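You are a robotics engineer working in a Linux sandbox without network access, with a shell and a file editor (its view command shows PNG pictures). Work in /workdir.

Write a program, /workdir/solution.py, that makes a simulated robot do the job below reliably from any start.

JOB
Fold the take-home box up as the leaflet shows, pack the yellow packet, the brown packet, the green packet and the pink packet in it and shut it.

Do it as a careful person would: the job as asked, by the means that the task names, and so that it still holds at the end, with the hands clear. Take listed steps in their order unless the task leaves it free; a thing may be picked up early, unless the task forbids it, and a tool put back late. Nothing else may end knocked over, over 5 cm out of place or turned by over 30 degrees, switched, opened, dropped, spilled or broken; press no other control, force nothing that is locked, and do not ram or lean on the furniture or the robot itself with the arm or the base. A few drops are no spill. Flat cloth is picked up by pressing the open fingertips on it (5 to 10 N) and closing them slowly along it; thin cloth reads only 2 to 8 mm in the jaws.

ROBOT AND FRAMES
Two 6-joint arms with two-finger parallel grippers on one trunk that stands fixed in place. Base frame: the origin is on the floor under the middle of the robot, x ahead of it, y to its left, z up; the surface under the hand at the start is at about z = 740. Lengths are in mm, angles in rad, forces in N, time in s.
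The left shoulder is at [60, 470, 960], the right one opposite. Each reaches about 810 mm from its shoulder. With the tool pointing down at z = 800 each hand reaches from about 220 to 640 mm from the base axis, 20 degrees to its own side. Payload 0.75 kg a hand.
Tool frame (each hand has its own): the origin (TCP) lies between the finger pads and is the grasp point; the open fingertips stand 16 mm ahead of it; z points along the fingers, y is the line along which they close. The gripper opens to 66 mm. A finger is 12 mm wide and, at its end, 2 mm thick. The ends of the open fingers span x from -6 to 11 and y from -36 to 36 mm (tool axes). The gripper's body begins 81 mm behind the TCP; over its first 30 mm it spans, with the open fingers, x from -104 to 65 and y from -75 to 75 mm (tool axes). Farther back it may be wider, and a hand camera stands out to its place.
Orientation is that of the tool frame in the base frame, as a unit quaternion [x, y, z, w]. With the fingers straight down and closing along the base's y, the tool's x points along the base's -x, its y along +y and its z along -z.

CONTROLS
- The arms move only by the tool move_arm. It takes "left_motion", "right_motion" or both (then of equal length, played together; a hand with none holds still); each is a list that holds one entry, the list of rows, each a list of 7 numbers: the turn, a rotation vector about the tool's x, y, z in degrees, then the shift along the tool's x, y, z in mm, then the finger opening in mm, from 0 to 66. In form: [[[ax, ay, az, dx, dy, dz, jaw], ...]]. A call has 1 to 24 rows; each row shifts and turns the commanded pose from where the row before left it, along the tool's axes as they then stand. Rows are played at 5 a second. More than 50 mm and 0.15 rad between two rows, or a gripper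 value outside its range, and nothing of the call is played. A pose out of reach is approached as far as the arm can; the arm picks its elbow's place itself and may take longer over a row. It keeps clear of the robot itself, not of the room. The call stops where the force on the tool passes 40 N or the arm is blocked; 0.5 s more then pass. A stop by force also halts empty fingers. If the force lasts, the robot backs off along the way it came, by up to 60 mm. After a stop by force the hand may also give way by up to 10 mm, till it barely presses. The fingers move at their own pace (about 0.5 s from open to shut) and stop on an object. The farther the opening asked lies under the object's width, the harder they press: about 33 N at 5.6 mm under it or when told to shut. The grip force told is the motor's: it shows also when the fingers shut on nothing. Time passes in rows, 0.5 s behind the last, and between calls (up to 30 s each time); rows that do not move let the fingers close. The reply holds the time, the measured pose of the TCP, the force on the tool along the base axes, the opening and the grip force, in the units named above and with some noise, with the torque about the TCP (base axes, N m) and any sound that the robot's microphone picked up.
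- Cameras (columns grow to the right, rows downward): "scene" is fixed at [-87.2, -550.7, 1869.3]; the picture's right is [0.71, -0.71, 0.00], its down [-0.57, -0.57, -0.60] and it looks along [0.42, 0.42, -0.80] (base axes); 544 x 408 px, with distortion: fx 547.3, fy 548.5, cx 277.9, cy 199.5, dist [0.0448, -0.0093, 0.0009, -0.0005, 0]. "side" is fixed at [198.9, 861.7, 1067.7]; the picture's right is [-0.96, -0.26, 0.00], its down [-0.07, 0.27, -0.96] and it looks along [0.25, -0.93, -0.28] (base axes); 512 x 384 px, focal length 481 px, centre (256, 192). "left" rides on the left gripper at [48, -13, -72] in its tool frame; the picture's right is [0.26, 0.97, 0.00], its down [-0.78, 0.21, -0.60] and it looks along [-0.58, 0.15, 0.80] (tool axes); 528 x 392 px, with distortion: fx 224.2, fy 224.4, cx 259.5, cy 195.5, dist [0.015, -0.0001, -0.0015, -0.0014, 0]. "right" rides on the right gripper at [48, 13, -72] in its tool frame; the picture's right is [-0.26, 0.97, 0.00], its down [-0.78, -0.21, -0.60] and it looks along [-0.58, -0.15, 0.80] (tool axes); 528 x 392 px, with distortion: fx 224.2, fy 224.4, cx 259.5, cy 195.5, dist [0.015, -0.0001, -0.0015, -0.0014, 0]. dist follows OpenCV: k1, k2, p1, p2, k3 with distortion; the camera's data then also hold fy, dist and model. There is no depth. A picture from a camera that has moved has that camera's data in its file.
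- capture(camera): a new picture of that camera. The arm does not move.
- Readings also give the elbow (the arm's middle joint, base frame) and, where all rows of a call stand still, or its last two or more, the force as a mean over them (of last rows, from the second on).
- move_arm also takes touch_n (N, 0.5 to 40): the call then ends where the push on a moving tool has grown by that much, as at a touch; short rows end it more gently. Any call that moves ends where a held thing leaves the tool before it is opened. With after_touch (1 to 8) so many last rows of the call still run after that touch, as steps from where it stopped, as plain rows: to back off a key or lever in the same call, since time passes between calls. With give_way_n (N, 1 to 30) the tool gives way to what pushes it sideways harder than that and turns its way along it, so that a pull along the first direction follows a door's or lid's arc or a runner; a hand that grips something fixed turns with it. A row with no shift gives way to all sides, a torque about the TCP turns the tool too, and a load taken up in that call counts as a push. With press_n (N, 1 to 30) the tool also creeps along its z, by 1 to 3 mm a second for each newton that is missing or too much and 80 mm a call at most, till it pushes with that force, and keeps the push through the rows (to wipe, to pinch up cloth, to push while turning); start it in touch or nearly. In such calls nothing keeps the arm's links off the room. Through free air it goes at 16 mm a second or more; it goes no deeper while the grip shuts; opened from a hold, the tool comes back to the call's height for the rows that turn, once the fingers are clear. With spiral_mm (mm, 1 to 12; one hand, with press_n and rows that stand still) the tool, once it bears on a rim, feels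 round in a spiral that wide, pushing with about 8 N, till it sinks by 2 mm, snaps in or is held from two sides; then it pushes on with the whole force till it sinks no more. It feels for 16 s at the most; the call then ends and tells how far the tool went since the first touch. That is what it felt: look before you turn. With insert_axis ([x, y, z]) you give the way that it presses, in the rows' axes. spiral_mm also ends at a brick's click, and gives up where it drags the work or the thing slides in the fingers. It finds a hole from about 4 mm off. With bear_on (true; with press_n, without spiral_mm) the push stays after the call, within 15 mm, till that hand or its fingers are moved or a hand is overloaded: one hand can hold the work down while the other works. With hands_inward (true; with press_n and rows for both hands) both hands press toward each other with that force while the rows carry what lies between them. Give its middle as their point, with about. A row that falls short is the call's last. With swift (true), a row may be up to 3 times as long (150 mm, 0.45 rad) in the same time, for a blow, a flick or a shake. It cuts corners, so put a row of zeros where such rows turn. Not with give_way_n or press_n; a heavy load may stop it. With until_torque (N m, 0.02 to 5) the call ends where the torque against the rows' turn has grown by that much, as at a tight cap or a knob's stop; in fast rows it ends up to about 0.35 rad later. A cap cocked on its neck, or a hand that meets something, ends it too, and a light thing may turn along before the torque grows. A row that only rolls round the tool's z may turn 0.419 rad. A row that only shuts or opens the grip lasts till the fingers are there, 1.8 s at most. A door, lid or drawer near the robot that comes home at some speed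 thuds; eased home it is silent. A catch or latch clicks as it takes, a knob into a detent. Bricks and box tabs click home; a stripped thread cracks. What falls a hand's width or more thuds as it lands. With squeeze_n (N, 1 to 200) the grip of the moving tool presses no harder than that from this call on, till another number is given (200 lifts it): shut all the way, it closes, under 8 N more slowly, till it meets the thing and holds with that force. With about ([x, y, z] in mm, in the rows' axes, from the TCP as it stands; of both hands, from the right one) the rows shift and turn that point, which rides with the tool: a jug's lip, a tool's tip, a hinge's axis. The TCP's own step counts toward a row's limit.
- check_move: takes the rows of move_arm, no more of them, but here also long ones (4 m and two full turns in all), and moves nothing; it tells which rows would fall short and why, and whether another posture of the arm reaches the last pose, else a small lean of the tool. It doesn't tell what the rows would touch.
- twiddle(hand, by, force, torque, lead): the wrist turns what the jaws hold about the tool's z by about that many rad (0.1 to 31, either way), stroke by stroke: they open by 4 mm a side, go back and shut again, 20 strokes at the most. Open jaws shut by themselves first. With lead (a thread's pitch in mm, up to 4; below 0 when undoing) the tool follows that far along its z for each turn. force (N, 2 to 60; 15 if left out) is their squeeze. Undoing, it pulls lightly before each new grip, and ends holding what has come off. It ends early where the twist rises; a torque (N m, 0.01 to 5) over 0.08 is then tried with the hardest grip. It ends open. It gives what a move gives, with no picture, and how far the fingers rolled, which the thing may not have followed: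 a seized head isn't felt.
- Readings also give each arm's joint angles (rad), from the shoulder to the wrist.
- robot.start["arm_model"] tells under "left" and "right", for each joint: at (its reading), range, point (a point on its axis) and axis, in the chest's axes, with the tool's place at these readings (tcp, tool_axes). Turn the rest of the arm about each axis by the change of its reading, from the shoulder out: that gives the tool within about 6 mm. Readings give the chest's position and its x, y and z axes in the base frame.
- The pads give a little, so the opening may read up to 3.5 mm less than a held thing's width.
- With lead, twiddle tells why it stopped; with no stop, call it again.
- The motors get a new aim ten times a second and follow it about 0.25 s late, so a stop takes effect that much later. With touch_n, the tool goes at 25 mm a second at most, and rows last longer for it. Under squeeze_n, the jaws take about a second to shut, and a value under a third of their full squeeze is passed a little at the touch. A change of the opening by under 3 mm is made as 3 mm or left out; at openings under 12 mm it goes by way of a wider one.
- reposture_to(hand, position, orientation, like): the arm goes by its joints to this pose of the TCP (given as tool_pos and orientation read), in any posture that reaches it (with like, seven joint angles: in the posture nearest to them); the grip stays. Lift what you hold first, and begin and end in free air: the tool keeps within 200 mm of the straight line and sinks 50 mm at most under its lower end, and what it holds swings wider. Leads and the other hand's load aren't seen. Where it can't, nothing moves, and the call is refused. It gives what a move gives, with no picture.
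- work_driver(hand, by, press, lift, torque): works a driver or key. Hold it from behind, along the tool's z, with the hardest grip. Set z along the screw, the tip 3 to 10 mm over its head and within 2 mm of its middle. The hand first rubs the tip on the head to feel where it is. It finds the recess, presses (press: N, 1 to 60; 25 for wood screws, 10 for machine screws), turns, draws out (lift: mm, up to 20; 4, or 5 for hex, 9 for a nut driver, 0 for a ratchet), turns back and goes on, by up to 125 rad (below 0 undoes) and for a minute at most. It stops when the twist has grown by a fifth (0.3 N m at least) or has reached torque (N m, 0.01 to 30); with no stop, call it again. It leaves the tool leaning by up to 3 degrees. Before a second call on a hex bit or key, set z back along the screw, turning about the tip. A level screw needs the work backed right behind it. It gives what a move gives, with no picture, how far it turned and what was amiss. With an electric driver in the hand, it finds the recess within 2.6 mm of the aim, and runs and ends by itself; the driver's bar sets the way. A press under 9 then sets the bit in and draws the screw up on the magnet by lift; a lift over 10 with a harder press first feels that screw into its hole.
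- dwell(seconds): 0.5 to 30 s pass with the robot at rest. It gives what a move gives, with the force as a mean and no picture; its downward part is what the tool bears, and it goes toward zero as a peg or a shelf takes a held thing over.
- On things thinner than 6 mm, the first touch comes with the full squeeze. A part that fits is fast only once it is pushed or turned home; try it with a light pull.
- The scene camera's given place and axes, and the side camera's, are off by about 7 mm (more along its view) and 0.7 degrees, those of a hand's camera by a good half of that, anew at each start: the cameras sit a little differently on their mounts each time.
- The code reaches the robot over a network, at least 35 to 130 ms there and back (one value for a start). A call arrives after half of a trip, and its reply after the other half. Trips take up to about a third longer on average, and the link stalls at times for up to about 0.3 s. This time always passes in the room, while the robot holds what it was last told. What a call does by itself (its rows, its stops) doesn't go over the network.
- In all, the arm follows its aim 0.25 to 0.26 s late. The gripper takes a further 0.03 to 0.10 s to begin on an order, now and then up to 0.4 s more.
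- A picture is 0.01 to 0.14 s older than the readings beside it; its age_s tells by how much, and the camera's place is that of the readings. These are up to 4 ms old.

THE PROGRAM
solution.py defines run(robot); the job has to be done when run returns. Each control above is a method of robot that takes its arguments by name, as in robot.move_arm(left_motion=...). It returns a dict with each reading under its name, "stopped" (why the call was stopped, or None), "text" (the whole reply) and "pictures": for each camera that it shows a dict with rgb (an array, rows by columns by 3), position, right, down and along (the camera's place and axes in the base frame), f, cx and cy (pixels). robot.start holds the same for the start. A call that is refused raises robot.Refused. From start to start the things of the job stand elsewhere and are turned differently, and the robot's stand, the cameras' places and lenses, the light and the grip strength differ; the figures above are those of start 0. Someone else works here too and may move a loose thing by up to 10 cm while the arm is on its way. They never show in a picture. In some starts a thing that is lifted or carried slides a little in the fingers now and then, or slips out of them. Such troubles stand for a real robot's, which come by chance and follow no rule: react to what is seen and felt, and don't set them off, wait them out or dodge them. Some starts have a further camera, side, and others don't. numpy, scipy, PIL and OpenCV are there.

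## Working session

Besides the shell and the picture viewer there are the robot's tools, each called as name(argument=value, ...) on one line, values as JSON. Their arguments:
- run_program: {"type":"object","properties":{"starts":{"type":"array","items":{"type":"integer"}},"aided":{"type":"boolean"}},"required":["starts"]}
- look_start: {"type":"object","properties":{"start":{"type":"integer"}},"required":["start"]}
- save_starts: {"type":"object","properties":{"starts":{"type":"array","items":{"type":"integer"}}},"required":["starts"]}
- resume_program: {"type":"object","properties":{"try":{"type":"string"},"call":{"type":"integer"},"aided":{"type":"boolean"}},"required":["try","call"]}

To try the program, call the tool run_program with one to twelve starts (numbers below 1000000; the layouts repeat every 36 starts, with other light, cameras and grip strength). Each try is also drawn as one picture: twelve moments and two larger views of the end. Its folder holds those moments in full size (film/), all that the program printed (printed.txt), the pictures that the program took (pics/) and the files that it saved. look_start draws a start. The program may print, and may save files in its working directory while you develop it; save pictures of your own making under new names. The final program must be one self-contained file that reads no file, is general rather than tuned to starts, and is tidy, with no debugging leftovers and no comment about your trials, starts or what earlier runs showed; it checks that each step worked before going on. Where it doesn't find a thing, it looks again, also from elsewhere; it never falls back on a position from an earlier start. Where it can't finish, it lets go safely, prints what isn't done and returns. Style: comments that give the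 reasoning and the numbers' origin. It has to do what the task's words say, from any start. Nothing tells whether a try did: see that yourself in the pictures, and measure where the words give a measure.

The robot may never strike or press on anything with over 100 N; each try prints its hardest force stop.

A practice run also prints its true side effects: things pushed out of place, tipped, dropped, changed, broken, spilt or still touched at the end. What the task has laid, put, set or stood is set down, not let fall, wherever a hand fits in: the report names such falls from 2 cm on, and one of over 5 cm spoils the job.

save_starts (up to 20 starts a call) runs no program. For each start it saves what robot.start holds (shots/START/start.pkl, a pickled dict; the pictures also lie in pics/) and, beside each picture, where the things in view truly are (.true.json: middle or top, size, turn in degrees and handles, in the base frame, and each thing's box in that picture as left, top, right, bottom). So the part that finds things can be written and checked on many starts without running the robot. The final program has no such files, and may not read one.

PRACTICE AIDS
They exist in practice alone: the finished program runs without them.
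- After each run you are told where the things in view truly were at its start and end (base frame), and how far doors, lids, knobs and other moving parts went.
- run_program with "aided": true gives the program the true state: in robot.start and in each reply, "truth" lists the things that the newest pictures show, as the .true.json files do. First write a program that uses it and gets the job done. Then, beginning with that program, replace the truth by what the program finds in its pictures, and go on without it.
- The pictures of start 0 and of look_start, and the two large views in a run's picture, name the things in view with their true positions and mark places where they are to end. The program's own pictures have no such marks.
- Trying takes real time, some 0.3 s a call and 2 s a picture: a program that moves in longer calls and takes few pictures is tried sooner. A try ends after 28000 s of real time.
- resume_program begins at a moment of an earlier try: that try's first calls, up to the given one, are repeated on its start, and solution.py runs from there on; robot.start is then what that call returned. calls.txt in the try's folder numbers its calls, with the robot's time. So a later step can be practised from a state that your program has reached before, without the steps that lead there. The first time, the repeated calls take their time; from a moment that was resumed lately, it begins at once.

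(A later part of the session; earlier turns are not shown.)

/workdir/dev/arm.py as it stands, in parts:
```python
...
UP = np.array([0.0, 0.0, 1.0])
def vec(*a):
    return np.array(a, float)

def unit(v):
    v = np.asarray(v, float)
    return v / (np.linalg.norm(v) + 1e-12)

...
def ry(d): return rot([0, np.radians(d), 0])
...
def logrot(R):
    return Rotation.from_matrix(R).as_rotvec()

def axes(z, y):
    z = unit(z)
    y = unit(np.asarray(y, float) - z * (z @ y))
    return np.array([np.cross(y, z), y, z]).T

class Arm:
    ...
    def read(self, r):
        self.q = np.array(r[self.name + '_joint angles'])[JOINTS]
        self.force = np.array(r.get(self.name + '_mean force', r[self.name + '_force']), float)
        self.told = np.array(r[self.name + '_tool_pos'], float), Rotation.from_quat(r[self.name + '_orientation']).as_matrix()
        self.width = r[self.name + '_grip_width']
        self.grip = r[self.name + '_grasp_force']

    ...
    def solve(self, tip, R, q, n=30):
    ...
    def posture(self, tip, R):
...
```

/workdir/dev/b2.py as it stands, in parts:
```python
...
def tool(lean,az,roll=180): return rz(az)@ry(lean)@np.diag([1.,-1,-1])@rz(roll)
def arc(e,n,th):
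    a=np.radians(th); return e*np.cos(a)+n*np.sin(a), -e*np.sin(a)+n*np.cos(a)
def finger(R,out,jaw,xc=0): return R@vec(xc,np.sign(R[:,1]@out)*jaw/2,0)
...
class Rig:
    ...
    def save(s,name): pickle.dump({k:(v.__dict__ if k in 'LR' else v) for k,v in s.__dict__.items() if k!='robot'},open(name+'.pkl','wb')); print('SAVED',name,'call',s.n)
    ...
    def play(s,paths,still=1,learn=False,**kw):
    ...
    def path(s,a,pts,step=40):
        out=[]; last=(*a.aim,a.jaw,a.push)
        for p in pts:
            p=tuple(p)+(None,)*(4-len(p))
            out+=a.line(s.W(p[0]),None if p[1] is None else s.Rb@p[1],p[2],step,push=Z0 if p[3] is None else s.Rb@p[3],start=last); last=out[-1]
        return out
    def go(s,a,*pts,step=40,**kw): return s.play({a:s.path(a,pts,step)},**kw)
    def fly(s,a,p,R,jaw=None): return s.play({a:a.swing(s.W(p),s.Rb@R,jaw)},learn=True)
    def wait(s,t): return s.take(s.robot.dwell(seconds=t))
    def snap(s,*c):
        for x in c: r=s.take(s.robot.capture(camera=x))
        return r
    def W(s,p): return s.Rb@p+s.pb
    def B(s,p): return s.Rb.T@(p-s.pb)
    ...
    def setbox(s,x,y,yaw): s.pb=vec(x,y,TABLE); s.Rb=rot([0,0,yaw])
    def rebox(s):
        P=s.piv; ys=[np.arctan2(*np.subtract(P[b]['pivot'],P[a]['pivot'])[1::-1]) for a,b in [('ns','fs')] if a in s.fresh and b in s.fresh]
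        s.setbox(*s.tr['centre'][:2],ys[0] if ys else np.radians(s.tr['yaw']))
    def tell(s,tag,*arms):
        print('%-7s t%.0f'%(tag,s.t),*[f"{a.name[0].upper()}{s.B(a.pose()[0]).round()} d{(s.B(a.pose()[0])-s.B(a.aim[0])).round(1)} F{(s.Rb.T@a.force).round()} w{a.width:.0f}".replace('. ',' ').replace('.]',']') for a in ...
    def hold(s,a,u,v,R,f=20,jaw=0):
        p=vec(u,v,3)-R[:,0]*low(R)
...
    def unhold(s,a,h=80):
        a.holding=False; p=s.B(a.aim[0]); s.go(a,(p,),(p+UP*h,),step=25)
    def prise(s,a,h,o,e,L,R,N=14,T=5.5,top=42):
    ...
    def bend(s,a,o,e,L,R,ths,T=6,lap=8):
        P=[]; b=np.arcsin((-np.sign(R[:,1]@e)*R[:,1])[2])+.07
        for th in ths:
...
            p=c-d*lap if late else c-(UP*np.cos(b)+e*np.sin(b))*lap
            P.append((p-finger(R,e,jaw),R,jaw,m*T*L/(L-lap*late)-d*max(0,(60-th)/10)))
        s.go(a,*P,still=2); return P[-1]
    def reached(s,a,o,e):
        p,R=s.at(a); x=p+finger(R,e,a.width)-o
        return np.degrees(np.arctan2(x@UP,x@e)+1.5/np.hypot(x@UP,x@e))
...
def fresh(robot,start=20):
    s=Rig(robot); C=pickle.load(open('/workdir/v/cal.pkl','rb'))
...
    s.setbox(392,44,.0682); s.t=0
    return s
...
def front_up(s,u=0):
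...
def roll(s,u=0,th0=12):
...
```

```bash
cd /workdir; cat dev/geo.py dev/b2.py dev/e6.py; cat b.sh
```

```text
from scipy.spatial import cKDTree
def _shell(f,h0,h1,st=5):
    P=[]
    for h in np.linspace(h0,h1,int((h1-h0)/st)+2):
        x0,x1,y0,y1=f(h); X=np.linspace(x0,x1,int((x1-x0)/st)+2); Y=np.linspace(y0,y1,int((y1-y0)/st)+2)
        P+=[(x,y,-h) for x in X for y in Y if h in(h0,h1) or x in(x0,x1) or y in(y0,y1)]
    return np.array(P)
_FING=np.vstack([_shell(lambda h:(-6-.4*h,5+.25*h,.07*h,1.5+.42*h),0,65,3),_shell(lambda h:(-26,26,3,30),62,97)])
def _body(cy): return {'rail':_shell(lambda h:(-22,22,-75,75),97,123),'cam':_shell(lambda h:(35,65,cy-15,cy+15),75,110),'dummy':_shell(lambda h:(-104,-20,-22,22),115,160),'motor':_shell(lambda h:(-25,25,-35,35),123,216,8)}
_BODY={'left':_body(-13),'right':_body(13)}
def handpts(a,tip,R,jaw,q=None):
    D=dict(_BODY[a.name]); D['f+']=_FING+[0,jaw/2,0]; D['f-']=_FING*[1,-1,1]-[0,jaw/2,0]
    D={k:v@R.T+tip for k,v in D.items()}
    if q is not None:
        P=a.chain(q)[3]; w=tip-R[:,2]*216; d=unit(P[2]-w); n=unit(np.cross(d,UP)); m=np.cross(d,n)
        D['fore']=np.array([w+d*t+30*(n*np.cos(b)+m*np.sin(b)) for t in range(-20,300,12) for b in np.arange(0,6.28,.5)])
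    return D
def gap(A,B):
    ka=[k for k,v in A.items() for _ in v]; kb=[k for k,v in B.items() for _ in v]
    d,i=cKDTree(np.vstack(list(B.values()))).query(np.vstack(list(A.values()))); j=d.argmin()
    return round(float(d[j]),1),ka[j],kb[i[j]]

import pickle
np.set_printoptions(suppress=True, linewidth=200, precision=1)
SHORT={'left side':'ns','right side':'fs','left front ear':'nfe','right front ear':'ffe','left back ear':'nbe','right back ear':'fbe','front wall':'fw','wall top':'wt','inner wall':'iw','back wall':'bw','lid':'lid','left lid wing':'nw','right lid wing':'fwg','lid flap':'fl'}
U,V=vec(1,0,0),vec(0,1,0); Z0=np.zeros(3)
def tool(lean,az,roll=180): return rz(az)@ry(lean)@np.diag([1.,-1,-1])@rz(roll)
def arc(e,n,th):
    a=np.radians(th); return e*np.cos(a)+n*np.sin(a), -e*np.sin(a)+n*np.cos(a)
def finger(R,out,jaw,xc=0): return R@vec(xc,np.sign(R[:,1]@out)*jaw/2,0)
def bulge(R,out,n,h):
    sg=np.sign(R[:,1]@out)
    return max((R@vec(x,y*sg,-k))@n for k in(0,h) for x in(-5-.4*k,5+.25*k) for y in(.07*k,1.5+.42*k))
def low(R): return 5*np.sign(-R[2,0])*(abs(R[2,0])>.03)
class Rig:
    strict=True
    def __init__(s, robot):
        s.robot=robot; s.L=Arm('left',robot.start); s.R=Arm('right',robot.start); s.n=0; s.ang={}; s.tr=None; s.piv={}; s.fresh=[]; s.pk=[]
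    def save(s,name): pickle.dump({k:(v.__dict__ if k in 'LR' else v) for k,v in s.__dict__.items() if k!='robot'},open(name+'.pkl','wb')); print('SAVED',name,'call',s.n)
    def take(s,r):
        s.n+=1
        if 'left_joint angles' in r: s.L.read(r); s.R.read(r); s.t=r['clock']
        s.fresh=[]; s.pk=[]
        for x in r.get('truth') or []:
            n=x['name'].replace('take-home box','').strip()
            if n in SHORT: s.ang[SHORT[n]]=x['now']; s.fresh.append(SHORT[n]); s.piv[SHORT[n]]=x
            if n=='': s.tr=x
            if n=='packet': s.pk.append(x)
        m=[l[:150] for l in r.get('text','').split('\n') if any(w in l for w in('sound','click','thud','heard','reach','stopped in')) and not l.startswith('clock')]
        if m: print('  !!',m[:2])
        return r
    def play(s,paths,still=1,learn=False,**kw):
        g=(99,)
        for i in range(max(len(p) for p in paths.values())):
            H=[handpts(a,*(paths[a][min(i,len(paths[a])-1)][:3] if a in paths else (*a.pose(),a.width))) for a in(s.L,s.R)]
            if np.linalg.norm(H[0]['rail'][0]-H[1]['rail'][0])<330: g=min(g,gap(*H)+(i,))
        if g[0]<10: print('  GAP',g)
        G={a:a.rows(p) for a,p in paths.items()}; n=max(len(g) for g in G.values()); rows={a:[] for a in G}
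        for i in range(n):
            k=max(len(g[i]) for g in G.values() if i<len(g))
            for a,g in G.items():
                x=g[i] if i<len(g) else []
                rows[a]+=x+[[0]*6+[(x or rows[a])[-1][6]]]*(k-len(x))
        for a in G: rows[a]+=[[0]*6+[rows[a][-1][6]]]*still
        for i in range(0,len(rows[a]),24):
            r=s.take(s.robot.move_arm(**{a.name+'_motion':[v[i:i+24]] for a,v in rows.items()},**kw))
            if r['stopped']:
                for a in G: a.resync()
                if s.strict: s.tell('STOP',s.L,s.R); raise SystemExit('stopped')
                return r
        if learn:
            for a in G: a.learn()
        return r
    def path(s,a,pts,step=40):
        out=[]; last=(*a.aim,a.jaw,a.push)
        for p in pts:
            p=tuple(p)+(None,)*(4-len(p))
            out+=a.line(s.W(p[0]),None if p[1] is None else s.Rb@p[1],p[2],step,push=Z0 if p[3] is None else s.Rb@p[3],start=last); last=out[-1]
        return out
    def go(s,a,*pts,step=40,**kw): return s.play({a:s.path(a,pts,step)},**kw)
    def fly(s,a,p,R,jaw=None): return s.play({a:a.swing(s.W(p),s.Rb@R,jaw)},learn=True)
    def wait(s,t): return s.take(s.robot.dwell(seconds=t))
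    def snap(s,*c):
        for x in c: r=s.take(s.robot.capture(camera=x))
        return r
    def W(s,p): return s.Rb@p+s.pb
    def B(s,p): return s.Rb.T@(p-s.pb)
    def at(s,a): p,R=a.pose(); return s.B(p),s.Rb.T@R
    def setbox(s,x,y,yaw): s.pb=vec(x,y,TABLE); s.Rb=rot([0,0,yaw])
    def rebox(s):
        P=s.piv; ys=[np.arctan2(*np.subtract(P[b]['pivot'],P[a]['pivot'])[1::-1]) for a,b in [('ns','fs')] if a in s.fresh and b in s.fresh]
        s.setbox(*s.tr['centre'][:2],ys[0] if ys else np.radians(s.tr['yaw']))
    def tell(s,tag,*arms):
        print('%-7s t%.0f'%(tag,s.t),*[f"{a.name[0].upper()}{s.B(a.pose()[0]).round()} d{(s.B(a.pose()[0])-s.B(a.aim[0])).round(1)} F{(s.Rb.T@a.force).round()} w{a.width:.0f}".replace('. ',' ').replace('.]',']') for a in arms],s.tr and 'box %d %d %d %d/%d'%(*s.tr['centre'],s.tr['yaw'],s.tr['tilt']),' '.join(f'{k}={s.ang[k]:.0f}' for k in SHORT.values() if k in s.fresh and abs(s.ang[k])>=1))
    def hold(s,a,u,v,R,f=20,jaw=0):
        p=vec(u,v,3)-R[:,0]*low(R)
        s.fly(a,p+UP*80,R,jaw); s.go(a,(p+UP*12,),step=20,learn=True); s.go(a,(p,),(p,R,jaw,-UP*f),step=6); a.holding=True
    def unhold(s,a,h=80):
        a.holding=False; p=s.B(a.aim[0]); s.go(a,(p,),(p+UP*h,),step=25)
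    def prise(s,a,h,o,e,L,R,N=14,T=5.5,top=42):
        off=finger(R,e,66,low(R)); p=o+e*L-UP*1.5-off
        s.fly(a,p+e*8+UP*70,R,66); s.go(a,(p+e*8+UP*10,),step=20,learn=True)
        s.go(a,(p+e*8,R,66,-UP*2),step=5)
        dz=np.clip(s.at(a)[0][2]-p[2]-.5,-2,4); p=p+UP*dz; off=off-UP*dz; hp=h.push.copy(); a.heavy=True
        s.go(a,(p,R,66,-e*5-UP*3),step=3,still=0)
        s.play({a:s.path(a,[(p,R,66,-e*15*k-UP*3) for k in(.6,1)]),h:[(*h.aim,h.jaw,hp+s.Rb@e*N*.55*k) for k in(.6,1)]}); s.tell('load %.1f'%dz,a); a.heavy=False
        P=[]
        for th,t in [(0,-.3),(.5,0),(1,0),(2,.2),(3,.3),(4.5,.4),(6,.5),(8,.6),(10,.7),(14,.8),(18,.9),(22,1),(26,1),(30,1),(34,1),(38,1),(42,1.1)]:
            d,m=arc(e,UP,th*top/42); P.append((o+d*L-m*1.5-off,R,66,-d*np.interp(th,[8,18],[14,N])+m*T*t))
        s.go(a,*P,still=0); s.tell('lifted',a); err=s.at(a)[0]-P[-1][0]
        s.play({a:s.path(a,[(P[-1][0]+e*12,),(p+e*8+UP*30,)]),h:[(*h.aim,h.jaw,hp)]})
        return err@-e<10 and err[2]>-12
    def bend(s,a,o,e,L,R,ths,T=6,lap=8):
        P=[]; b=np.arcsin((-np.sign(R[:,1]@e)*R[:,1])[2])+.07
        for th in ths:
            d,m=arc(e,UP,th); c=o+d*L-m*1.5; jaw=np.interp(th,[40,90],[66,16]); late=th>=90-np.degrees(b)
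            p=c-d*lap if late else c-(UP*np.cos(b)+e*np.sin(b))*lap
            P.append((p-finger(R,e,jaw),R,jaw,m*T*L/(L-lap*late)-d*max(0,(60-th)/10)))
        s.go(a,*P,still=2); return P[-1]
    def reached(s,a,o,e):
        p,R=s.at(a); x=p+finger(R,e,a.width)-o
        return np.degrees(np.arctan2(x@UP,x@e)+1.5/np.hypot(x@UP,x@e))
    def side(s,sg,top=149):
        L,R=s.L,s.R; e=U*sg; RL=ry(7*sg)@tool(15 if sg<0 else 30,90)
        for k in range(4):
            s.rebox(); v=s.at(R)[0][1]+17; ok=s.prise(L,R,vec(91.5*sg,v,1.5),e,43.5,RL); s.rebox()
            if ok: break
        else: raise SystemExit('no lift')
        o=vec(91.5*sg,v+22,1.5); off=finger(RL,e,66)
        s.go(L,(o+e*52+UP*25-off,),(o+e*50+UP*5-off,),step=12)
        p,_,jaw,f=s.bend(L,o,e,43.5,RL,[25,35,45,55,65,75,90,105,120,135,top-8,top])
        for k in range(6):
            a=s.reached(L,o,e)
            if a>top-2: break
            f=f+arc(e,UP,top)[1]*min(5,(top-a)*.6); s.go(L,(p,RL,jaw,f),still=2)
        s.wait(2); s.tell('over %.0f'%s.reached(L,o,e),L)
        off=finger(RL,e,16); s.go(L,*[(o+arc(e,UP,t)[0]*42-off,) for t in np.linspace(top,85,4)],(o+e*10+UP*70-off,)); s.tell('rest',L)
    def ear(s,a,su,sv,R,top=146,side=84):
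        e=U*su; d,m=arc(e,UP,side); o=vec(91.5*su,83.2*sv,1.5); P=[]
        for th in np.r_[-50,-30,-10,np.arange(10,top-8,15),top]:
            dd,mm=arc(V*sv,m,th); z=np.interp(th,[60,110],[15,27]); jaw=np.interp(th,[100,130],[42,0]); p=o+d*z+dd*np.interp(th,[60,110],[38,32])
            P.append((p-finger(R,e,jaw)-mm*(1.5+bulge(R,e,mm,41-z)),R,jaw,mm*1.0*(th>-20)))
        s.fly(a,P[0][0]+UP*60,R,42); s.go(a,(P[0][0],),step=15,learn=True)
        s.go(a,*P); s.wait(1.5); s.tell('ear',a); p=P[-1][0]
        s.go(a,(p-mm*5+UP*5,),(p-mm*8+UP*30,),(p+UP*55,))
    def upright(s,a,sg,v,R):
        e=U*sg; off=finger(R,e,30); p=vec(91.5*sg,v,30)-off
        s.fly(a,p+e*25+UP*50,R,30); s.go(a,(p+e*22,),step=20,learn=True); s.go(a,(p+e*8,),(p-e*0,R,30,-e*.5),step=5,still=3); s.tell('upright',a)
        s.go(a,(p+e*8,),(p+e*8+UP*50,),step=25)
def load(robot,path):
    s=Rig.__new__(Rig); s.__dict__.update(pickle.load(open('/workdir/runs/'+path+'.pkl','rb'))); s.robot=robot
    for k in 'LR': a=Arm.__new__(Arm); a.__dict__.update(s.__dict__[k]); s.__dict__[k]=a
    return s
def fresh(robot,start=20):
    s=Rig(robot); C=pickle.load(open('/workdir/v/cal.pkl','rb'))
    for a in (s.L,s.R): a.cal=C[start,a.name]; a.cal[14]+=2 if a is s.R else -.5; a.aim=a.pose()
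    s.setbox(392,44,.0682); s.t=0
    return s
def tv(lean,side=15): return rx(lean)@ry(-side)@np.diag([-1.,1,-1])
def front_up(s,u=0):
    L,R=s.L,s.R; e=-V; o=vec(u,-86.5,1.5)
    for k in range(3):
        s.rebox()
        if s.prise(R,L,o,e,89.7,tv(8),N=10,T=2.5,top=40): break
    else: raise SystemExit('no lift')
    s.tell('prised',R); s.rebox(); Rt=tv(14); off=finger(Rt,e,66)
    s.go(R,(o+e*98+UP*30-off,Rt),(o+e*97+UP*5-off,),step=12); P=[]
    for th in range(10,105,12):
        d,m=arc(e,UP,th); P.append((o+d*89.7-m*1.5-arc(e,UP,max(th,72))[0]*11-off,Rt,66,m*3-d*max(0,(60-th)/12)))
    s.go(R,*P,still=8); s.tell('bent',R); s.go(R,(P[-1][0]+UP*25+e*5,)); s.tell('rest',R)
def roll(s,u=0,th0=12):
    L,R=s.L,s.R; e=-V; o=vec(u,-86.5,1.5); Rt=tv(42,10); f=arc(e,UP,71)[0]
    s.go(R,(o+e*85+UP*105,None,0),(o+e*80+UP*60,Rt,0),learn=True); P=[]
    for th in (45,60,75,90):
        d,m=arc(e,UP,th); P.append((o+d*89.7-m*3-(f if th<71 else d)*11,Rt,0,m*3))
    s.go(R,*P); s.tell('up',R); P=[]
    for ph,lam,jaw in[(90,42,0),(105,42,12),(120,42,28),(135,42,41),(150,36,46),(165,28,45),(180,20,42),(195,14,39),(210,8,35),(225,4,31),(240,0,24),(255,0,17),(270,0,9)]:
        d,m=arc(e,UP,ph); c=o+UP*43.1-V*1.5+arc(e,UP,min(ph,180))[0]*6.7; Rt=tv(lam,10)
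        P.append((c+d*29-m*2.5-finger(Rt,V,jaw),Rt,jaw,vec(0,np.interp(ph,[90,120,150,180],[3,3.5,2,0]),m[2]*8)))
    s.go(R,*P[:4]); s.tell('135',R); s.go(R,*P[4:7]); s.tell('180',R); s.go(R,*P[7:10]); s.tell('225',R); s.go(R,*P[10:]); s.tell('270',R)
    s.go(R,(P[-1][0],None,2),still=4); s.tell('pinch',R); s.snap('scene'); s.save('c')
    s.go(R,(P[-1][0],None,25),(P[-1][0]+UP*70,)); s.tell('free',R)
def run(robot):
    s=fresh(robot); L,R=s.L,s.R
    s.snap('scene')
    s.fly(L,vec(0,140,160),tool(15,100))
    s.hold(R,5,-5,tool(35,-85),f=20)
    s.side(1); s.side(-1); s.snap('scene'); s.rebox(); s.save('a')
    s.ear(L,1,1,tool(15,120)); s.ear(L,-1,1,tool(10,100))
    s.fly(L,vec(0,70,100),tool(30,100)); s.unhold(R,90); s.rebox()
    s.fly(R,vec(0,-120,100),tool(15,-110)); s.hold(L,0,38,tool(33,95),f=19); s.snap('scene'); s.rebox()
    s.ear(R,1,-1,tool(25,-120)); s.upright(R,1,-55,tool(25,-90)); s.ear(R,-1,-1,tool(10,-110)); s.upright(R,-1,-55,tool(10,-90))
    s.snap('scene'); s.tell('end'); s.rebox(); s.save('b')
    s.fly(R,vec(0,-150,100),tv(8),66); front_up(s); s.save('b2'); roll(s); s.snap('scene','right','left'); s.save('d')
cat dev/arm.py dev/geo.py dev/b2.py dev/$1.py > solution.py
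```

```bash
cd /workdir; ls -la dev; cat dev/e7.py; echo ------; cat dev/e8.py; echo -----; cat dev/e9.py; echo ----; cat runs/029_start20/printed.txt; cat dev/vis0.py
```

```text
total 96
drwxr-xr-x 2 agent agent  4096 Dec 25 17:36 .
drwxr-xr-x 8 agent agent  4096 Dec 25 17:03 ..
-rw-r--r-- 1 agent agent  7164 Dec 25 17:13 arm.py
-rw-r--r-- 1 agent agent 10201 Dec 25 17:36 b2.py
-rw-r--r-- 1 agent agent  8290 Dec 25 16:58 base.py
-rw-r--r-- 1 agent agent  1911 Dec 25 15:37 e1.py
-rw-r--r-- 1 agent agent  2378 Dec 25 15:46 e2.py
-rw-r--r-- 1 agent agent   630 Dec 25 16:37 e3.py
-rw-r--r-- 1 agent agent  1070 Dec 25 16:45 e4.py
-rw-r--r-- 1 agent agent   695 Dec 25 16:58 e5.py
-rw-r--r-- 1 agent agent   749 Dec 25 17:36 e6.py
-rw-r--r-- 1 agent agent   963 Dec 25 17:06 e7.py
-rw-r--r-- 1 agent agent   213 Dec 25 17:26 e8.py
-rw-r--r-- 1 agent agent  1046 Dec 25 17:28 e9.py
-rw-r--r-- 1 agent agent  1375 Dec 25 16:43 geo.py
-rw-r--r-- 1 agent agent  1505 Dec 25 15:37 kin.py
-rw-r--r-- 1 agent agent  1542 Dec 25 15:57 mkcal.py
-rw-r--r-- 1 agent agent  5211 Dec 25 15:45 vis0.py
def run(robot):
    s=fresh(robot); L,R=s.L,s.R; D=[]
    for a,sg in((R,-1),(L,1)):
        if a is R: s.fly(L,vec(0,250,250),tool(10,120,0))
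        for lean,az,roll in [(0,125,0),(30,100,0),(15,100,0),(30,170,0),(0,125,90),(30,100,90),(30,100,180),(15,100,180),(0,100,180),(30,170,180)]:
            Rt=tool(lean,az*sg,-roll*sg); p=vec(0,0,3)
            s.fly(a,p+UP*70,Rt,0); s.go(a,(p+UP*14,),step=20,learn=True); s.snap(a.name); D.append((a.name,s.n,a.q.copy(),0))
            s.go(a,(p,),step=4); o=[]
            for f in(3,10,20):
                s.go(a,(p,Rt,0,-UP*f),still=3); o.append('%.1f/%.0f'%(s.at(a)[0][2]-3,a.force[2]))
                if f==20: s.snap(a.name); D.append((a.name,s.n,a.q.copy(),a.force.copy()))
            print(a.name,lean,az,roll,'xz %.2f yz %.2f'%tuple(Rt[2,:2]),*o,np.degrees(a.q).round())
            s.go(a,(p+UP*5,),(p+UP*70,))
        s.fly(a,vec(0,250*sg,250),tool(10,120*sg,0))
    pickle.dump(D,open('D.pkl','wb'))
------
def run(robot):
    s=load(robot,'023_start20/b'); L,R=s.L,s.R
    s.snap('scene'); s.unhold(L,30); s.hold(L,0,38,tool(33,95),f=19); front_up(s); s.save('b2'); roll(s); s.snap('scene','right','left'); s.save('d')
-----
def run(robot):
    s=load(robot,'023_start20/b'); L,R=s.L,s.R
    s.snap('scene'); s.unhold(L,30); s.hold(L,0,38,tool(33,95),f=19); s.rebox()
    a,h,o,e,Ln,Rt,N,T=R,L,vec(0,-86.5,1.5),-V,89.7,tv(8),10,2.5
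    def t(tag):
        print(tag,(s.at(a)[0]-p).round(1),'dir',a.dir.round(0),'lag',((a.qc-a.q)*1e3).round(0),'F',(s.Rb.T@a.force).round(0),s.tr['centre'],[s.ang[k] for k in('fw','wt','iw')])
    off=finger(Rt,e,66,low(Rt)); p=o+e*Ln-UP*1.5-off
    s.fly(a,p+e*8+UP*70,Rt,66); s.go(a,(p+e*8+UP*10,),step=20,learn=True); t('above')
    s.go(a,(p+e*8,Rt,66,-UP*2),step=5); t('down'); hp=h.push.copy(); a.heavy=True
    s.go(a,(p,Rt,66,-e*5-UP*3),step=3,still=0); t('in')
    s.play({a:s.path(a,[(p,Rt,66,-e*15*k-UP*3) for k in(.6,1)]),h:[(*h.aim,h.jaw,hp+s.Rb@e*N*.55*k) for k in(.6,1)]}); t('load'); a.heavy=False
    s.snap('right','scene'); s.save('l')
    for th,k in [(0,-.3),(.7,0),(1.5,.1),(3,.3),(6,.5),(10,.7),(18,.9)]:
        d,m=arc(e,UP,th); s.go(a,(o+d*Ln-m*1.5-off,Rt,66,-d*14+m*T*k),still=0); t(th)
    s.wait(2); t('wait')
----
load 1.2 t19 L[101  12   7] d[-1.9  0.7 -0.2] F[16  2  9] w66 box 392 44 741 4/0 
lifted  t23 L[67 -1 36] d[-25.5 -12.1  -1.6] F[ 3 -3 -0] w66 box 392 43 741 4/0 fs=16
load 1.1 t31 L[99 10  8] d[-4  -0.9  0.4] F[16  3 10] w66 box 392 43 741 4/0 fs=16
lifted  t35 L[74  7 29] d[-18.4  -4.4  -8.1] F[ 9 -1 -1] w66 box 392 43 741 4/0 fs=65
load 0.9 t43 L[95 10  8] d[-7.6 -1.5  0.9] F[13  3 11] w66 box 392 43 741 4/0 fs=30
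lifted  t48 L[65  5 21] d[-27.8  -6.1 -15.6] F[12 -7 -5] w66 box 392 43 741 4/0 fs=74
load 1.0 t55 L[96 10  8] d[-6.3 -1.3  0.1] F[14  3 12] w66 box 392 43 741 4/0 fs=35
lifted  t60 L[64  4 20] d[-28   -7.4 -17.2] F[12 -8 -7] w66 box 392 43 741 4/0 fs=74
no lift
import cv2
class Cam:
    def __init__(s,pic):
        s.rgb=pic['rgb']; s.h,s.w=s.rgb.shape[:2]
        s.f=np.array([pic['f'],pic.get('fy',pic['f'])]); s.c=np.array([pic['cx'],pic['cy']]); s.dist=np.array(pic.get('dist',[0]*5),float)
        s.p=np.array(pic['position'],float); s.R=Rot.from_matrix(np.array([pic['right'],pic['down'],pic['along']],float).T).as_matrix()
        s.img=cv2.GaussianBlur(s.rgb.astype(np.float32),(0,0),0.6)
    def pix(s,d):
        z=np.maximum(d[...,2],1e-3); x=np.clip(d[...,0]/z,-3,3); y=np.clip(d[...,1]/z,-3,3)
        k1,k2,p1,p2,_=s.dist; r=np.minimum(x*x+y*y,3); g=1+k1*r+k2*r*r
        return np.stack([x*g+2*p1*x*y+p2*(r+2*x*x),y*g+p1*(r+2*y*y)+2*p2*x*y],-1)*s.f+s.c
    def proj(s,P,p=None,R=None):
        return s.pix((P-(s.p if p is None else p))@(s.R if R is None else R))
    def inside(s,m,b=3): return (m[...,0]>b)&(m[...,0]<s.w-1-b)&(m[...,1]>b)&(m[...,1]<s.h-1-b)
def sample(img,m):
    m=m.astype(np.float32)
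    return cv2.remap(img,m[...,0],m[...,1],cv2.INTER_LINEAR,borderMode=cv2.BORDER_REPLICATE)
def chroma(img):
    L=np.log(img+6.0)
    return np.stack([L[...,0]-L[...,2],L[...,1]-.5*(L[...,0]+L[...,2]),L.mean(-1)],-1)
HALF=[(0,-176.2),(31.5,-176.2),(34,-179.1),(65,-179.1),(67.5,-176.2),(85.6,-176.2),(88.8,-129.6),(94.3,-129.6),(94.3,-138.7),(123.3,-138.7),(133,-119.3),(133,-83.2),(135,-83.2),(135,83.2),(133,83.2),(133,114),(123.3,133.4),(94.3,133.4),(87,135.7),(93,136.8),(101,143),(111,154.5),(121,174),(121,272),(87,285),(87,293),(81.7,293),(69.3,328),(0,328)]
def flat_model(step=5):
    P=[];T=[];K=[];I=[]
    def add(a,b,kind,i):
        a=np.array(a,float);b=np.array(b,float);L=np.linalg.norm(b-a)
        if L<7: return
        n=int(max(1,round((L-4)/step)))
        for sg in(1,-1):
            for t in (2+(np.arange(n)+.5)/n*(L-4))/L:
                P.append([*((a+t*(b-a))*[sg,1]),3]);T.append([*((b-a)/L*[sg,1]*sg),0]);K.append(kind);I.append(i)
    for i,(a,b) in enumerate(zip(HALF[:-1],HALF[1:])): add(a,b,0,i)
    S=[(31.5,-82.1),(31.5,-77.6),(68,-77.6),(68,-82.1),(31.5,-82.1)]
    for i,(a,b) in enumerate(zip(S[:-1],S[1:])): add(a,b,0,100+i)
    for i,(a,b) in enumerate([((91.5,-80),(91.5,80)),((0,86.5),(88,86.5)),((0,129.8),(84,129.8)),((86,140),(86,280)),((0,293),(80,293)),((96,83.2),(130,83.2)),((96,-83.2),(130,-83.2)),((0,-86.5),(28,-86.5)),((93.3,-126),(93.3,-90)),((92.9,88),(92.9,128))]): add(a,b,1,200+i)
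    return np.array(P),np.array(T),np.array(K),np.array(I)
def box_T(b):
    return rot([0,0,b[2]]),np.array([b[0],b[1],740.])
def card_map(cam,Rb,pb,p,R):
    g=np.array([[u,v,3] for u in np.arange(-80,81,10.) for v in np.arange(-150,290,10.)])
    m=cam.proj(g@Rb.T+pb,p,R); m=m[cam.inside(m)]
    C=chroma(cam.img); v=sample(C,m[None])[0]; v=v[v[:,2]>np.percentile(v[:,2],85)-.6]
    mu=np.median(v,0); d=C-mu
    D=np.sqrt((d[...,0]/.22)**2+(d[...,1]/.12)**2+(np.where(d[...,2]<0,d[...,2]/.9,d[...,2]/.5))**2)
    return (1/(1+D**4)).astype(np.float32),C
def measure(cam,card,C,Pw,Tw,K,p,R,rng):
    m=cam.proj(Pw,p,R); t=cam.proj(Pw+Tw,p,R)-m; sc=np.linalg.norm(t,axis=1); t/=sc[:,None]+1e-9
    n=np.stack([-t[:,1],t[:,0]],1)
    ok=cam.inside(m,4)&((Pw-p)@R[:,2]>30)
    o=np.arange(-rng-4,rng+4.01,.5); M=m[:,None]+o[None,:,None]*n[:,None]
    pr=sum(sample(card,M+k*t[:,None]) for k in(-1,0,1))/3
    pc=sum(sample(cam.img,M+k*t[:,None]) for k in(-2,-1,0,1,2))/5
    N=len(o); i=np.arange(8,N-8)
    inn=(pr[:,i-3]+pr[:,i-5])/2; out=np.minimum(pr[:,i+3],pr[:,i+1]+.4)
    dark=pc[:,i+7].mean(-1)<.35*pc[:,i-4].mean(-1)
    g=np.linalg.norm((pc[:,i+1]-pc[:,i-1])@np.array([[.5,.3,-.8],[.5,.5,.5],[0,0,0]]).T*[2.5,1,1],axis=-1)
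    s0=np.clip(inn-out,0,1)*g*np.where(dark&(pc[:,i+8].mean(-1)<.35*pc[:,i-4].mean(-1)),.0,1)
    lum=pc.mean(-1); s1=np.clip(np.minimum(lum[:,i-7],lum[:,i+7])-(lum[:,i-1]+lum[:,i]+lum[:,i+1])/3,0,None)*pr[:,i-7]*pr[:,i+7]
    s=np.where(K[:,None]==0,s0,s1)*np.exp(-.5*(o[i]/rng)**2)
    k=np.clip(s.argmax(1),1,len(i)-2); r=np.arange(len(k)); best=s[r,k]
    sub=np.where(K[:,None]==0,g,s1); a,b,c=sub[r,k-1],sub[r,k],sub[r,k+1]
    off=o[i][k]+.5*np.clip(.5*(a-c)/np.minimum(a-2*b+c,-1e-6),-1,1)
    ok&=(best>np.where(K==0,2.5,2.0))&cam.inside(m+off[:,None]*n,3)
    return m+off[:,None]*n,n,ok
def fit_flat(cam,b,model,p=None,R=None,ranges=(30,20,12,8,5,3,3),sp=8,sr=.06):
    P,T,K,I=model; Rb,pb=box_T(b); Pw=P@Rb.T+pb; Tw=T@Rb.T
    p0=cam.p if p is None else p; R0=cam.R if R is None else R; x=np.zeros(6)
    f=lambda x:(p0+x[:3],rot(x[3:])@R0)
    card,C=card_map(cam,Rb,pb,p0,R0)
    for rng in ranges:
        q,n,ok=measure(cam,card,C,Pw,Tw,K,*f(x),rng)
        if rng>8: ok&=(K==0)&(I<100)
        for it in range(4):
            res=lambda x:((cam.proj(Pw[ok],*f(x))-q[ok])*n[ok]).sum(1)
            r=res(x); J=np.stack([(res(x+d)-r)/d.sum() for d in np.diag([.01]*3+[1e-5]*3)],1)
            sg=max(rng/4/(1+.3*it),.6); w=1/(1+(r/sg)**2)**2/sg**2*np.where(K[ok]==0,1,.5)*.3
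            Pi=np.diag(1/np.array([sp]*3+[sr]*3)**2); H=J.T@(w[:,None]*J)+Pi
            x=x-np.linalg.solve(H,J.T@(w*r)+Pi@x)
    r=res(x)
    return dict(p=f(x)[0],R=f(x)[1],x=x,H=H,r=r,ok=ok,q=q,n=n,good=int((abs(r)<1).sum()),seen=int(cam.inside(cam.proj(Pw,*f(x))).sum()))
```

View /workdir/start0/pics/000_scene.png

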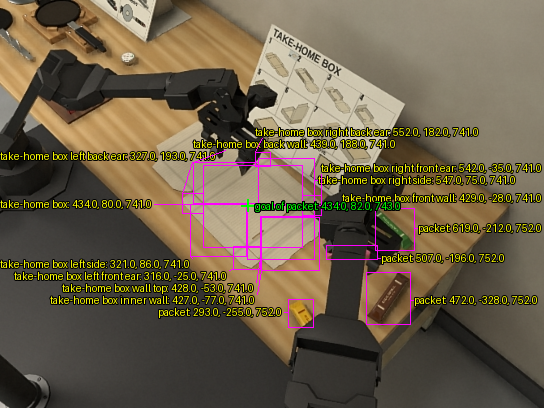

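```bash
cd /workdir; python3 - <<'E'
import re
s=open('dev/b2.py').read()
s=s.replace("ok=s.prise(L,R,vec(91.5*sg,v,1.5),e,43.5,RL); s.rebox()\n            if ok: break","ok=s.prise(L,R,vec(91.5*sg,v,1.5),e,43.5,RL,top=36); s.rebox(); s.tell('prised')\n            if abs(s.ang['fs' if sg>0 else 'ns'])>=8: break")
open('dev/b2.py','w').write(s)
E
sh b.sh e6
```

```text
(no output)
```

run_program(starts=[20], aided=true)

```text
start 20: the program crashed; ended at 108 s after 53 calls; force stops 1, the hardest at 41 N; side effects: none; picture: runs/030_start20/film.png
truly, at the start (base frame, mm): take-home box middle [392.0, 44.0, 741.0], turned 4.0 degrees; packet middle [287.0, -279.0, 752.0], turned 111.0 degrees; take-home box inside top [392.0, 46.0, 743.0], turned 4.0 degrees; packet middle [634.0, -286.0, 752.0], turned 125.0 degrees; packet middle [405.0, -251.0, 752.0], turned 139.0 degrees; packet middle [524.0, -243.0, 752.0], turned -102.0 degrees; take-home box left side middle [279.0, 36.0, 741.0], turned to 0.0 degrees (shut 90.0, open 0.0); take-home box back wall middle [385.0, 152.0, 741.0], turned to -0.0 degrees (shut 90.0, open 0.0); take-home box left back ear middle [272.0, 144.0, 741.0], turned to 0.0 degrees (shut 90.0, open 0.0); take-home box inner wall middle [403.0, -113.0, 741.0], turned to 0.0 degrees (shut 90.0, open 0.0); take-home box front wall middle [400.0, -64.0, 741.0], turned to -0.0 degrees (shut 90.0, open 0.0); take-home box left front ear middle [287.0, -74.0, 741.0], turned to -0.0 degrees (shut 90.0, open 0.0); take-home box right side middle [505.0, 52.0, 741.0], turned to 0.0 degrees (shut 90.0, open 0.0); take-home box wall top middle [401.0, -89.0, 741.0], turned to -0.0 degrees (shut 90.0, open 0.0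); take-home box right back ear middle [498.0, 159.0, 741.0], turned to 0.0 degrees (shut 90.0, open 0.0); take-home box lid middle [378.0, 255.0, 741.0], turned to 0.0 degrees (shut 90.0, open 0.0)
truly, at the end (base frame, mm): take-home box middle [380.0, 40.0, 741.0], turned -5.0 degrees; packet middle [287.0, -279.0, 752.0], turned 111.0 degrees; take-home box inside top [380.0, 41.0, 743.0], turned -5.0 degrees; packet middle [634.0, -286.0, 752.0], turned 125.0 degrees; packet middle [405.0, -251.0, 752.0], turned 139.0 degrees; packet middle [524.0, -243.0, 752.0], turned -102.0 degrees; take-home box right front ear middle [464.0, -78.0, 763.0], turned to -2.9 degrees (shut 90.0, open 0.0); take-home box back wall middle [389.0, 148.0, 742.0], turned to 0.0 degrees (shut 90.0, open 0.0); take-home box right side middle [471.0, 32.0, 763.0], turned to 89.9 degrees (shut 90.0, open 0.0); take-home box left back ear middle [308.0, 148.0, 766.0], turned to 39.2 degrees (shut 90.0, open 0.0); take-home box left side middle [284.0, 48.0, 763.0], turned to 77.9 degrees (shut 90.0, open 0.0); take-home box right back ear middle [486.0, 138.0, 763.0], turned to -14.2 degrees (shut 90.0, open 0.0); take-home box front wall middle [371.0, -68.0, 742.0], turned to 0.1 degrees (shut 90.0, open 0.0); take-home box wall top middle [369.0, -93.0, 742.0], turned to -0.3 degrees (shut 90.0, open 0.0); take-home box inner wall middle [367.0, -117.0, 742.0], turned to 0.4 degrees (shut 90.0, open 0.0); take-home box lid middle [398.0, 250.0, 742.0], turned to -0.0 degrees (shut 90.0, open 0.0)
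truly, parts that move: take-home box left side turns from 90 (shut) to 0 (open) degrees: 0 at the start, 0 to 139.7 on the way, 77.9 at the end; take-home box back wall turns from 90 (shut) to 0 (open) degrees: -0 at the start, -0 to 2.7 on the way, 0 at the end; take-home box left back ear turns from 90 (shut) to 0 (open) degrees: 0 at the start, -11 to 39.4 on the way, 39.2 at the end; take-home box inner wall turns from 90 (shut) to 0 (open) degrees: 0 at the start, 0 to 0.5 on the way, 0.4 at the end; take-home box front wall turns from 90 (shut) to 0 (open) degrees: -0 at the start, -0 to 0.4 on the way, 0.1 at the end; take-home box left front ear turns from 90 (shut) to 0 (open) degrees: -0 at the start, -11 to -0 on the way, -0.5 at the end; take-home box right side turns from 90 (shut) to 0 (open) degrees: 0 at the start, 0 to 159.1 on the way, 89.9 at the end; take-home box wall top turns from 90 (shut) to 0 (open) degrees: -0 at the start, -0.3 to -0 on the way, -0.3 at the end
load 0.8 t18 L[101  11   8] d[-1.2  1.3  0.2] F[19  1 11] w66 box 392 43 741 4/0 
lifted  t23 L[91 11 35] d[-4.1  1   2 ] F[17 -2  1] w66 box 392 43 741 4/0 fs=40
prised  t24 box 392 43 741 4/0 fs=15
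over 156 t35 L[49 36 19] d[-4.4  0.1 -3.2] F[13 -4 10] w18 box 391 43 741 4/0 fs=159 ffe=-73 fbe=-73
rest    t37 L[92 38 70] d[-2   1.8 -2.4] F[-1 -0 -2] w16 box 391 43 741 4/0 fs=90 ffe=-36 fbe=-36
  GAP (8.7, 'f-', 'cam', 5)
load -0.9 t45 L[-100   12    5] d[2.1 1.4 0.6] F[-21   7  12] w66 box 391 43 741 4/0 fs=90 ffe=-36 fbe=-36
lifted  t50 L[-95  12  27] d[ 0.1  1.8 -2.9] F[-15   0  -1] w66 box 392 43 741 4/0 ns=32 fs=90 ffe=-36 fbe=-36
prised  t51 box 392 43 741 4/0 ns=10 fs=90 ffe=-36 fbe=-36
over 150 t59 L[-52  39  23] d[2.2 1.9 0.7] F[-6  6 10] w17 box 401 40 741 2/0 ns=140 fs=89 nfe=-11 ffe=-36 nbe=-11 fbe=-36
rest    t61 L[-92  37  74] d[ 1.9 -0.7  1.3] F[ 2 -4 -2] w16 box 401 40 741 2/0 ns=78 fs=89 ffe=-36 fbe=-36
SAVED a call 30
ear     t71 L[73 62 29] d[ 2.3  1.5 -1.5] F[-4  4  2] w0 box 395 42 741 6/0 ns=78 fs=120 ffe=-36 fbe=-13
ear     t82 L[-71  60  32] d[-2.3 -1.8  1.1] F[-2  4  1] w0 box 395 43 741 6/0 ns=78 fs=90 ffe=-36 nbe=39 fbe=-13
ear     t106 R[ 77 -75  20] d[  5.1 -14.7 -10.4] F[-10 -16  11] w9 box 387 42 741 1/0 ns=78 fs=99 ffe=10 nbe=39 fbe=-14
  !! ['stopped in row 3 (left hand): the force on the tool passed its limit at 41 N (the readings are from after the stop); the commanded pose is now the mea']
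STOP    t108 L[-7 31  6] d[-7  -2.4  0.6] F[0 1 0] w0 R[ 67 -76  47] d[0 0 0] F[1 0 1] w17 box 380 40 741 -5/0 ns=78 fs=90 ffe=-3 nbe=39 fbe=-14
stopped
```

```bash
cd /workdir
cat >> dev/b2.py <<'E'
def trial(a,path):
    q,err=a.posture(*path[0][:2]); worst=err; top=0
    for p in path:
        q,err=a.solve(p[0],p[1],q); worst=max(worst,err); top=max(top,abs(q[5]))
    return worst,top
def twist(s,a,su,sv,e0=-15,top=150,side=88,r=36):
    d,m=arc(U*su,UP,side); o=vec(91.5*su,83.2*sv,1.5)
    def at(th,sg): dd,mm=arc(V*sv,m,th); return o+d*27+dd*r,axes(-d,sg*mm)
    ths=np.linspace(e0,top,12)
    T={sg:trial(a,[(s.W(at(t,sg)[0]),s.Rb@at(t,sg)[1]) for t in ths]) for sg in(1,-1)}; sg=min(T,key=lambda k:T[k][0]+3*T[k][1]); print('twist',su,sv,np.round(T[sg],1))
    p,R=at(e0,sg); s.fly(a,p+UP*55,R,56); s.go(a,(p,),step=15,learn=True); s.go(a,(p,R,0),still=3); s.tell('pinch',a)
    s.go(a,*[at(t,sg) for t in ths[1:]]); s.wait(2.5); s.tell('ear',a)
    s.go(a,*[at(t,sg) for t in np.linspace(top,98,5)[1:]],still=0); p,R=at(98,sg); s.go(a,(p,R,24),still=2); s.go(a,(p+UP*50,),step=20); s.tell('free')
def drag(s,x,y,yaw,f=7):
    L,R=s.L,s.R; H={L:(0,200,tool(15,110)),R:(0,-30,tool(25,-110))}
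    for a,(u,v,Rt) in H.items(): s.hold(a,u,v,Rt,f=f); a.holding=False
    x0,y0,w0=*s.pb[:2],logrot(s.Rb)[2]; n=int(max(np.hypot(x-x0,y-y0),abs(yaw-w0)*200)/6)+1; P={a:[] for a in H}; loc={a:s.B(a.aim[0]) for a in H}; last={a:a.aim[0] for a in H}
    for k in range(1,n+1):
        t=k/n; s.setbox(x0+(x-x0)*t,y0+(y-y0)*t,w0+(yaw-w0)*t)
        for a in H:
            p=s.W(loc[a]); P[a].append((p,a.aim[1],0,-UP*f+unit(p-last[a])*f*.45)); last[a]=p
    s.play(P); s.tell('dragged',L,R)
    s.play({a:s.path(a,[(loc[a],),(loc[a]+UP*60,)]) for a in H}); s.snap('scene'); s.rebox(); s.tell('drag end')
def side2(s,sg,top=158):
    L,R=s.L,s.R; e=U*sg; RL=ry(7*sg)@tool(15 if sg<0 else 30,90)
    for k in range(4):
        s.rebox(); v=s.at(R)[0][1]+17; s.prise(L,R,vec(91.5*sg,v,1.5),e,43.5,RL,top=38); s.rebox(); s.tell('prised')
        if abs(s.ang['fs' if sg>0 else 'ns'])>=8: break
    else: raise SystemExit('no lift')
    o=vec(91.5*sg,v+22,1.5); off=finger(RL,e,66); hp=R.push.copy()
    s.play({L:s.path(L,[(o+e*52+UP*25-off,),(o+e*50+UP*5-off,)],12),R:[(*R.aim,0,hp)]})
    s.play({L:s.path(L,[(o+e*44+UP*4-off,)],12),R:[(*R.aim,0,hp+s.Rb@e*4-UP*4)]},still=0)
    p,_,jaw,f=s.bend(L,o,e,43.5,RL,[25,35,45,55,65,75,90,105,120,135,top-12,top-6,top])
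    for k in range(6):
        a=s.reached(L,o,e)
        if a>top-2: break
        f=f+arc(e,UP,top)[1]*min(5,(top-a)*.6); s.go(L,(p,RL,jaw,f),still=2)
    s.wait(2); s.tell('over %.0f'%s.reached(L,o,e),L,R)
    off=finger(RL,e,16); s.play({L:s.path(L,[(o+arc(e,UP,t)[0]*42-off,) for t in np.linspace(top,85,4)]+[(o+e*10+UP*70-off,)]),R:[(*R.aim,0,hp)]}); s.tell('rest',L)
E
cat > dev/e10.py <<'E'
def run(robot):
    s=fresh(robot); L,R=s.L,s.R
    s.snap('scene'); drag(s,392,12,0)
    s.fly(L,vec(0,140,160),tool(15,100))
    s.hold(R,5,-5,tool(35,-85),f=20)
    side2(s,1); side2(s,-1); s.snap('scene'); s.rebox(); s.save('a')
    s.fly(L,vec(0,140,160),tool(15,100)); s.unhold(R,30); s.hold(R,0,-50,tool(35,-90),f=12)
    twist(s,L,1,1); twist(s,L,-1,1)
    s.fly(L,vec(0,90,110),tool(30,100)); s.unhold(R,90); s.rebox()
    s.fly(R,vec(0,-140,110),tool(15,-110)); s.hold(L,0,45,tool(33,90),f=12); s.snap('scene'); s.rebox()
    twist(s,R,1,-1); twist(s,R,-1,-1)
    s.snap('scene'); s.tell('end'); s.rebox(); s.save('b')
    s.fly(R,vec(0,-150,100),tv(8),66); s.unhold(L,20); s.hold(L,0,38,tool(33,90),f=19); front_up(s); s.save('b2'); roll(s); s.snap('scene','right','left'); s.save('d')
E
sh b.sh e10
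```

```text
(no output)
```

run_program(starts=[20], aided=true)

```text
start 20: the program crashed; ended at 72 s after 40 calls; force stops 1, the hardest at 40 N; side effects: take home box is still touched; picture: runs/031_start20/film.png
truly, at the start (base frame, mm): take-home box middle [392.0, 44.0, 741.0], turned 4.0 degrees; packet middle [287.0, -279.0, 752.0], turned 111.0 degrees; take-home box inside top [392.0, 46.0, 743.0], turned 4.0 degrees; packet middle [634.0, -286.0, 752.0], turned 125.0 degrees; packet middle [405.0, -251.0, 752.0], turned 139.0 degrees; packet middle [524.0, -243.0, 752.0], turned -102.0 degrees; take-home box left side middle [279.0, 36.0, 741.0], turned to 0.0 degrees (shut 90.0, open 0.0); take-home box back wall middle [385.0, 152.0, 741.0], turned to -0.0 degrees (shut 90.0, open 0.0); take-home box left back ear middle [272.0, 144.0, 741.0], turned to 0.0 degrees (shut 90.0, open 0.0); take-home box inner wall middle [403.0, -113.0, 741.0], turned to 0.0 degrees (shut 90.0, open 0.0); take-home box front wall middle [400.0, -64.0, 741.0], turned to -0.0 degrees (shut 90.0, open 0.0); take-home box left front ear middle [287.0, -74.0, 741.0], turned to -0.0 degrees (shut 90.0, open 0.0); take-home box right side middle [505.0, 52.0, 741.0], turned to 0.0 degrees (shut 90.0, open 0.0); take-home box wall top middle [401.0, -89.0, 741.0], turned to -0.0 degrees (shut 90.0, open 0.0); take-home box right back ear middle [498.0, 159.0, 741.0], turned to 0.0 degrees (shut 90.0, open 0.0); take-home box lid middle [378.0, 255.0, 741.0], turned to 0.0 degrees (shut 90.0, open 0.0)
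truly, at the end (base frame, mm): take-home box middle [403.0, 16.0, 741.0], turned 1.0 degrees; packet middle [287.0, -279.0, 752.0], turned 111.0 degrees; take-home box inside top [403.0, 18.0, 743.0], turned 1.0 degrees; packet middle [634.0, -286.0, 752.0], turned 125.0 degrees; packet middle [405.0, -251.0, 752.0], turned 139.0 degrees; packet middle [524.0, -243.0, 752.0], turned -102.0 degrees; take-home box left side middle [291.0, 14.0, 746.0], turned to 13.1 degrees (shut 90.0, open 0.0); take-home box left back ear middle [289.0, 121.0, 746.0], turned to 0.1 degrees (shut 90.0, open 0.0); take-home box right side middle [494.0, 18.0, 763.0], turned to 93.4 degrees (shut 90.0, open 0.0); take-home box front wall middle [406.0, -92.0, 742.0], turned to 0.4 degrees (shut 90.0, open 0.0); take-home box wall top middle [406.0, -117.0, 742.0], turned to -0.0 degrees (shut 90.0, open 0.0); take-home box back wall middle [401.0, 124.0, 742.0], turned to 0.0 degrees (shut 90.0, open 0.0); take-home box right front ear middle [514.0, -85.0, 764.0], turned to -41.6 degrees (shut 90.0, open 0.0); take-home box inner wall middle [407.0, -141.0, 742.0], turned to -0.0 degrees (shut 90.0, open 0.0); take-home box left front ear middle [294.0, -97.0, 746.0], turned to -0.0 degrees (shut 90.0, open 0.0); take-home box right back ear middle [507.0, 121.0, 764.0], turned to -39.2 degrees (shut 90.0, open 0.0)
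truly, parts that move: take-home box left side turns from 90 (shut) to 0 (open) degrees: 0 at the start, 0 to 32.7 on the way, 13.1 at the end; take-home box back wall turns from 90 (shut) to 0 (open) degrees: -0 at the start, -0 to 0.3 on the way, 0 at the end; take-home box left back ear turns from 90 (shut) to 0 (open) degrees: 0 at the start, 0 to 0.1 on the way, 0.1 at the end; take-home box inner wall turns from 90 (shut) to 0 (open) degrees: 0 at the start, 0 to 0 on the way, -0 at the end; take-home box front wall turns from 90 (shut) to 0 (open) degrees: -0 at the start, -0 to 0.4 on the way, 0.4 at the end; take-home box left front ear turns from 90 (shut) to 0 (open) degrees: -0 at the start, -0 to -0 on the way, -0 at the end; take-home box right side turns from 90 (shut) to 0 (open) degrees: 0 at the start, 0 to 160.1 on the way, 93.4 at the end; take-home box wall top turns from 90 (shut) to 0 (open) degrees: -0 at the start, -0 to -0 on the way, -0 at the end
dragged t16 L[  0 196   5] d[-1.4  0.8  0.7] F[-4  4  4] w0 R[  3 -28   5] d[ 1.8 -2.4  0.2] F[4 6 1] w0 box 396 19 741 2/0 
drag end t18 box 396 19 742 2/0 
load 1.2 t32 L[100  13   8] d[-2.2  1.3 -0.1] F[19  1  8] w66 box 395 17 741 2/0 
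lifted  t36 L[89 14 38] d[-5.5  2.3  3.1] F[18 -1  2] w66 box 394 17 741 3/0 fs=44
prised  t38 box 394 17 741 3/0 fs=17
over 158 t52 L[49 39 18] d[-2.6  1   0.9] F[13 -4 17] w18 R[ 4 -1  6] d[-3.1 -2.2  0 ] F[-5  2 24] w0 box 393 17 741 3/0 fs=160 ffe=-77 fbe=-72
rest    t54 L[92 41 70] d[-1.5  3.3 -2.3] F[ 0  1 -3] w16 box 393 17 741 3/0 fs=94 ffe=-42 fbe=-39
  GAP (9.4, 'f-', 'cam', 5)
load -1.1 t62 L[-101   10    5] d[ 1.6 -0.6  0.7] F[-17   5   8] w66 box 393 17 741 3/0 fs=94 ffe=-42 fbe=-39
lifted  t66 L[-94  11  28] d[ 0.2  0.4 -3 ] F[-15  -0  -1] w66 box 394 17 741 3/0 ns=33 fs=94 ffe=-42 fbe=-39
prised  t67 box 394 17 741 3/0 ns=11 fs=94 ffe=-42 fbe=-39
  !! ['stopped in row 5 (right hand): the force on the tool passed its limit at 40 N (the readings are from after the stop); the commanded pose is now the me']
STOP    t72 L[-99  34  25] d[0 0 0] F[ 1 -1  2] w41 R[ 5 -4  6] d[-1.9 -4.6  0.5] F[1 1 1] w0 box 403 16 741 1/0 ns=13 fs=93 ffe=-42 fbe=-39
stopped
```

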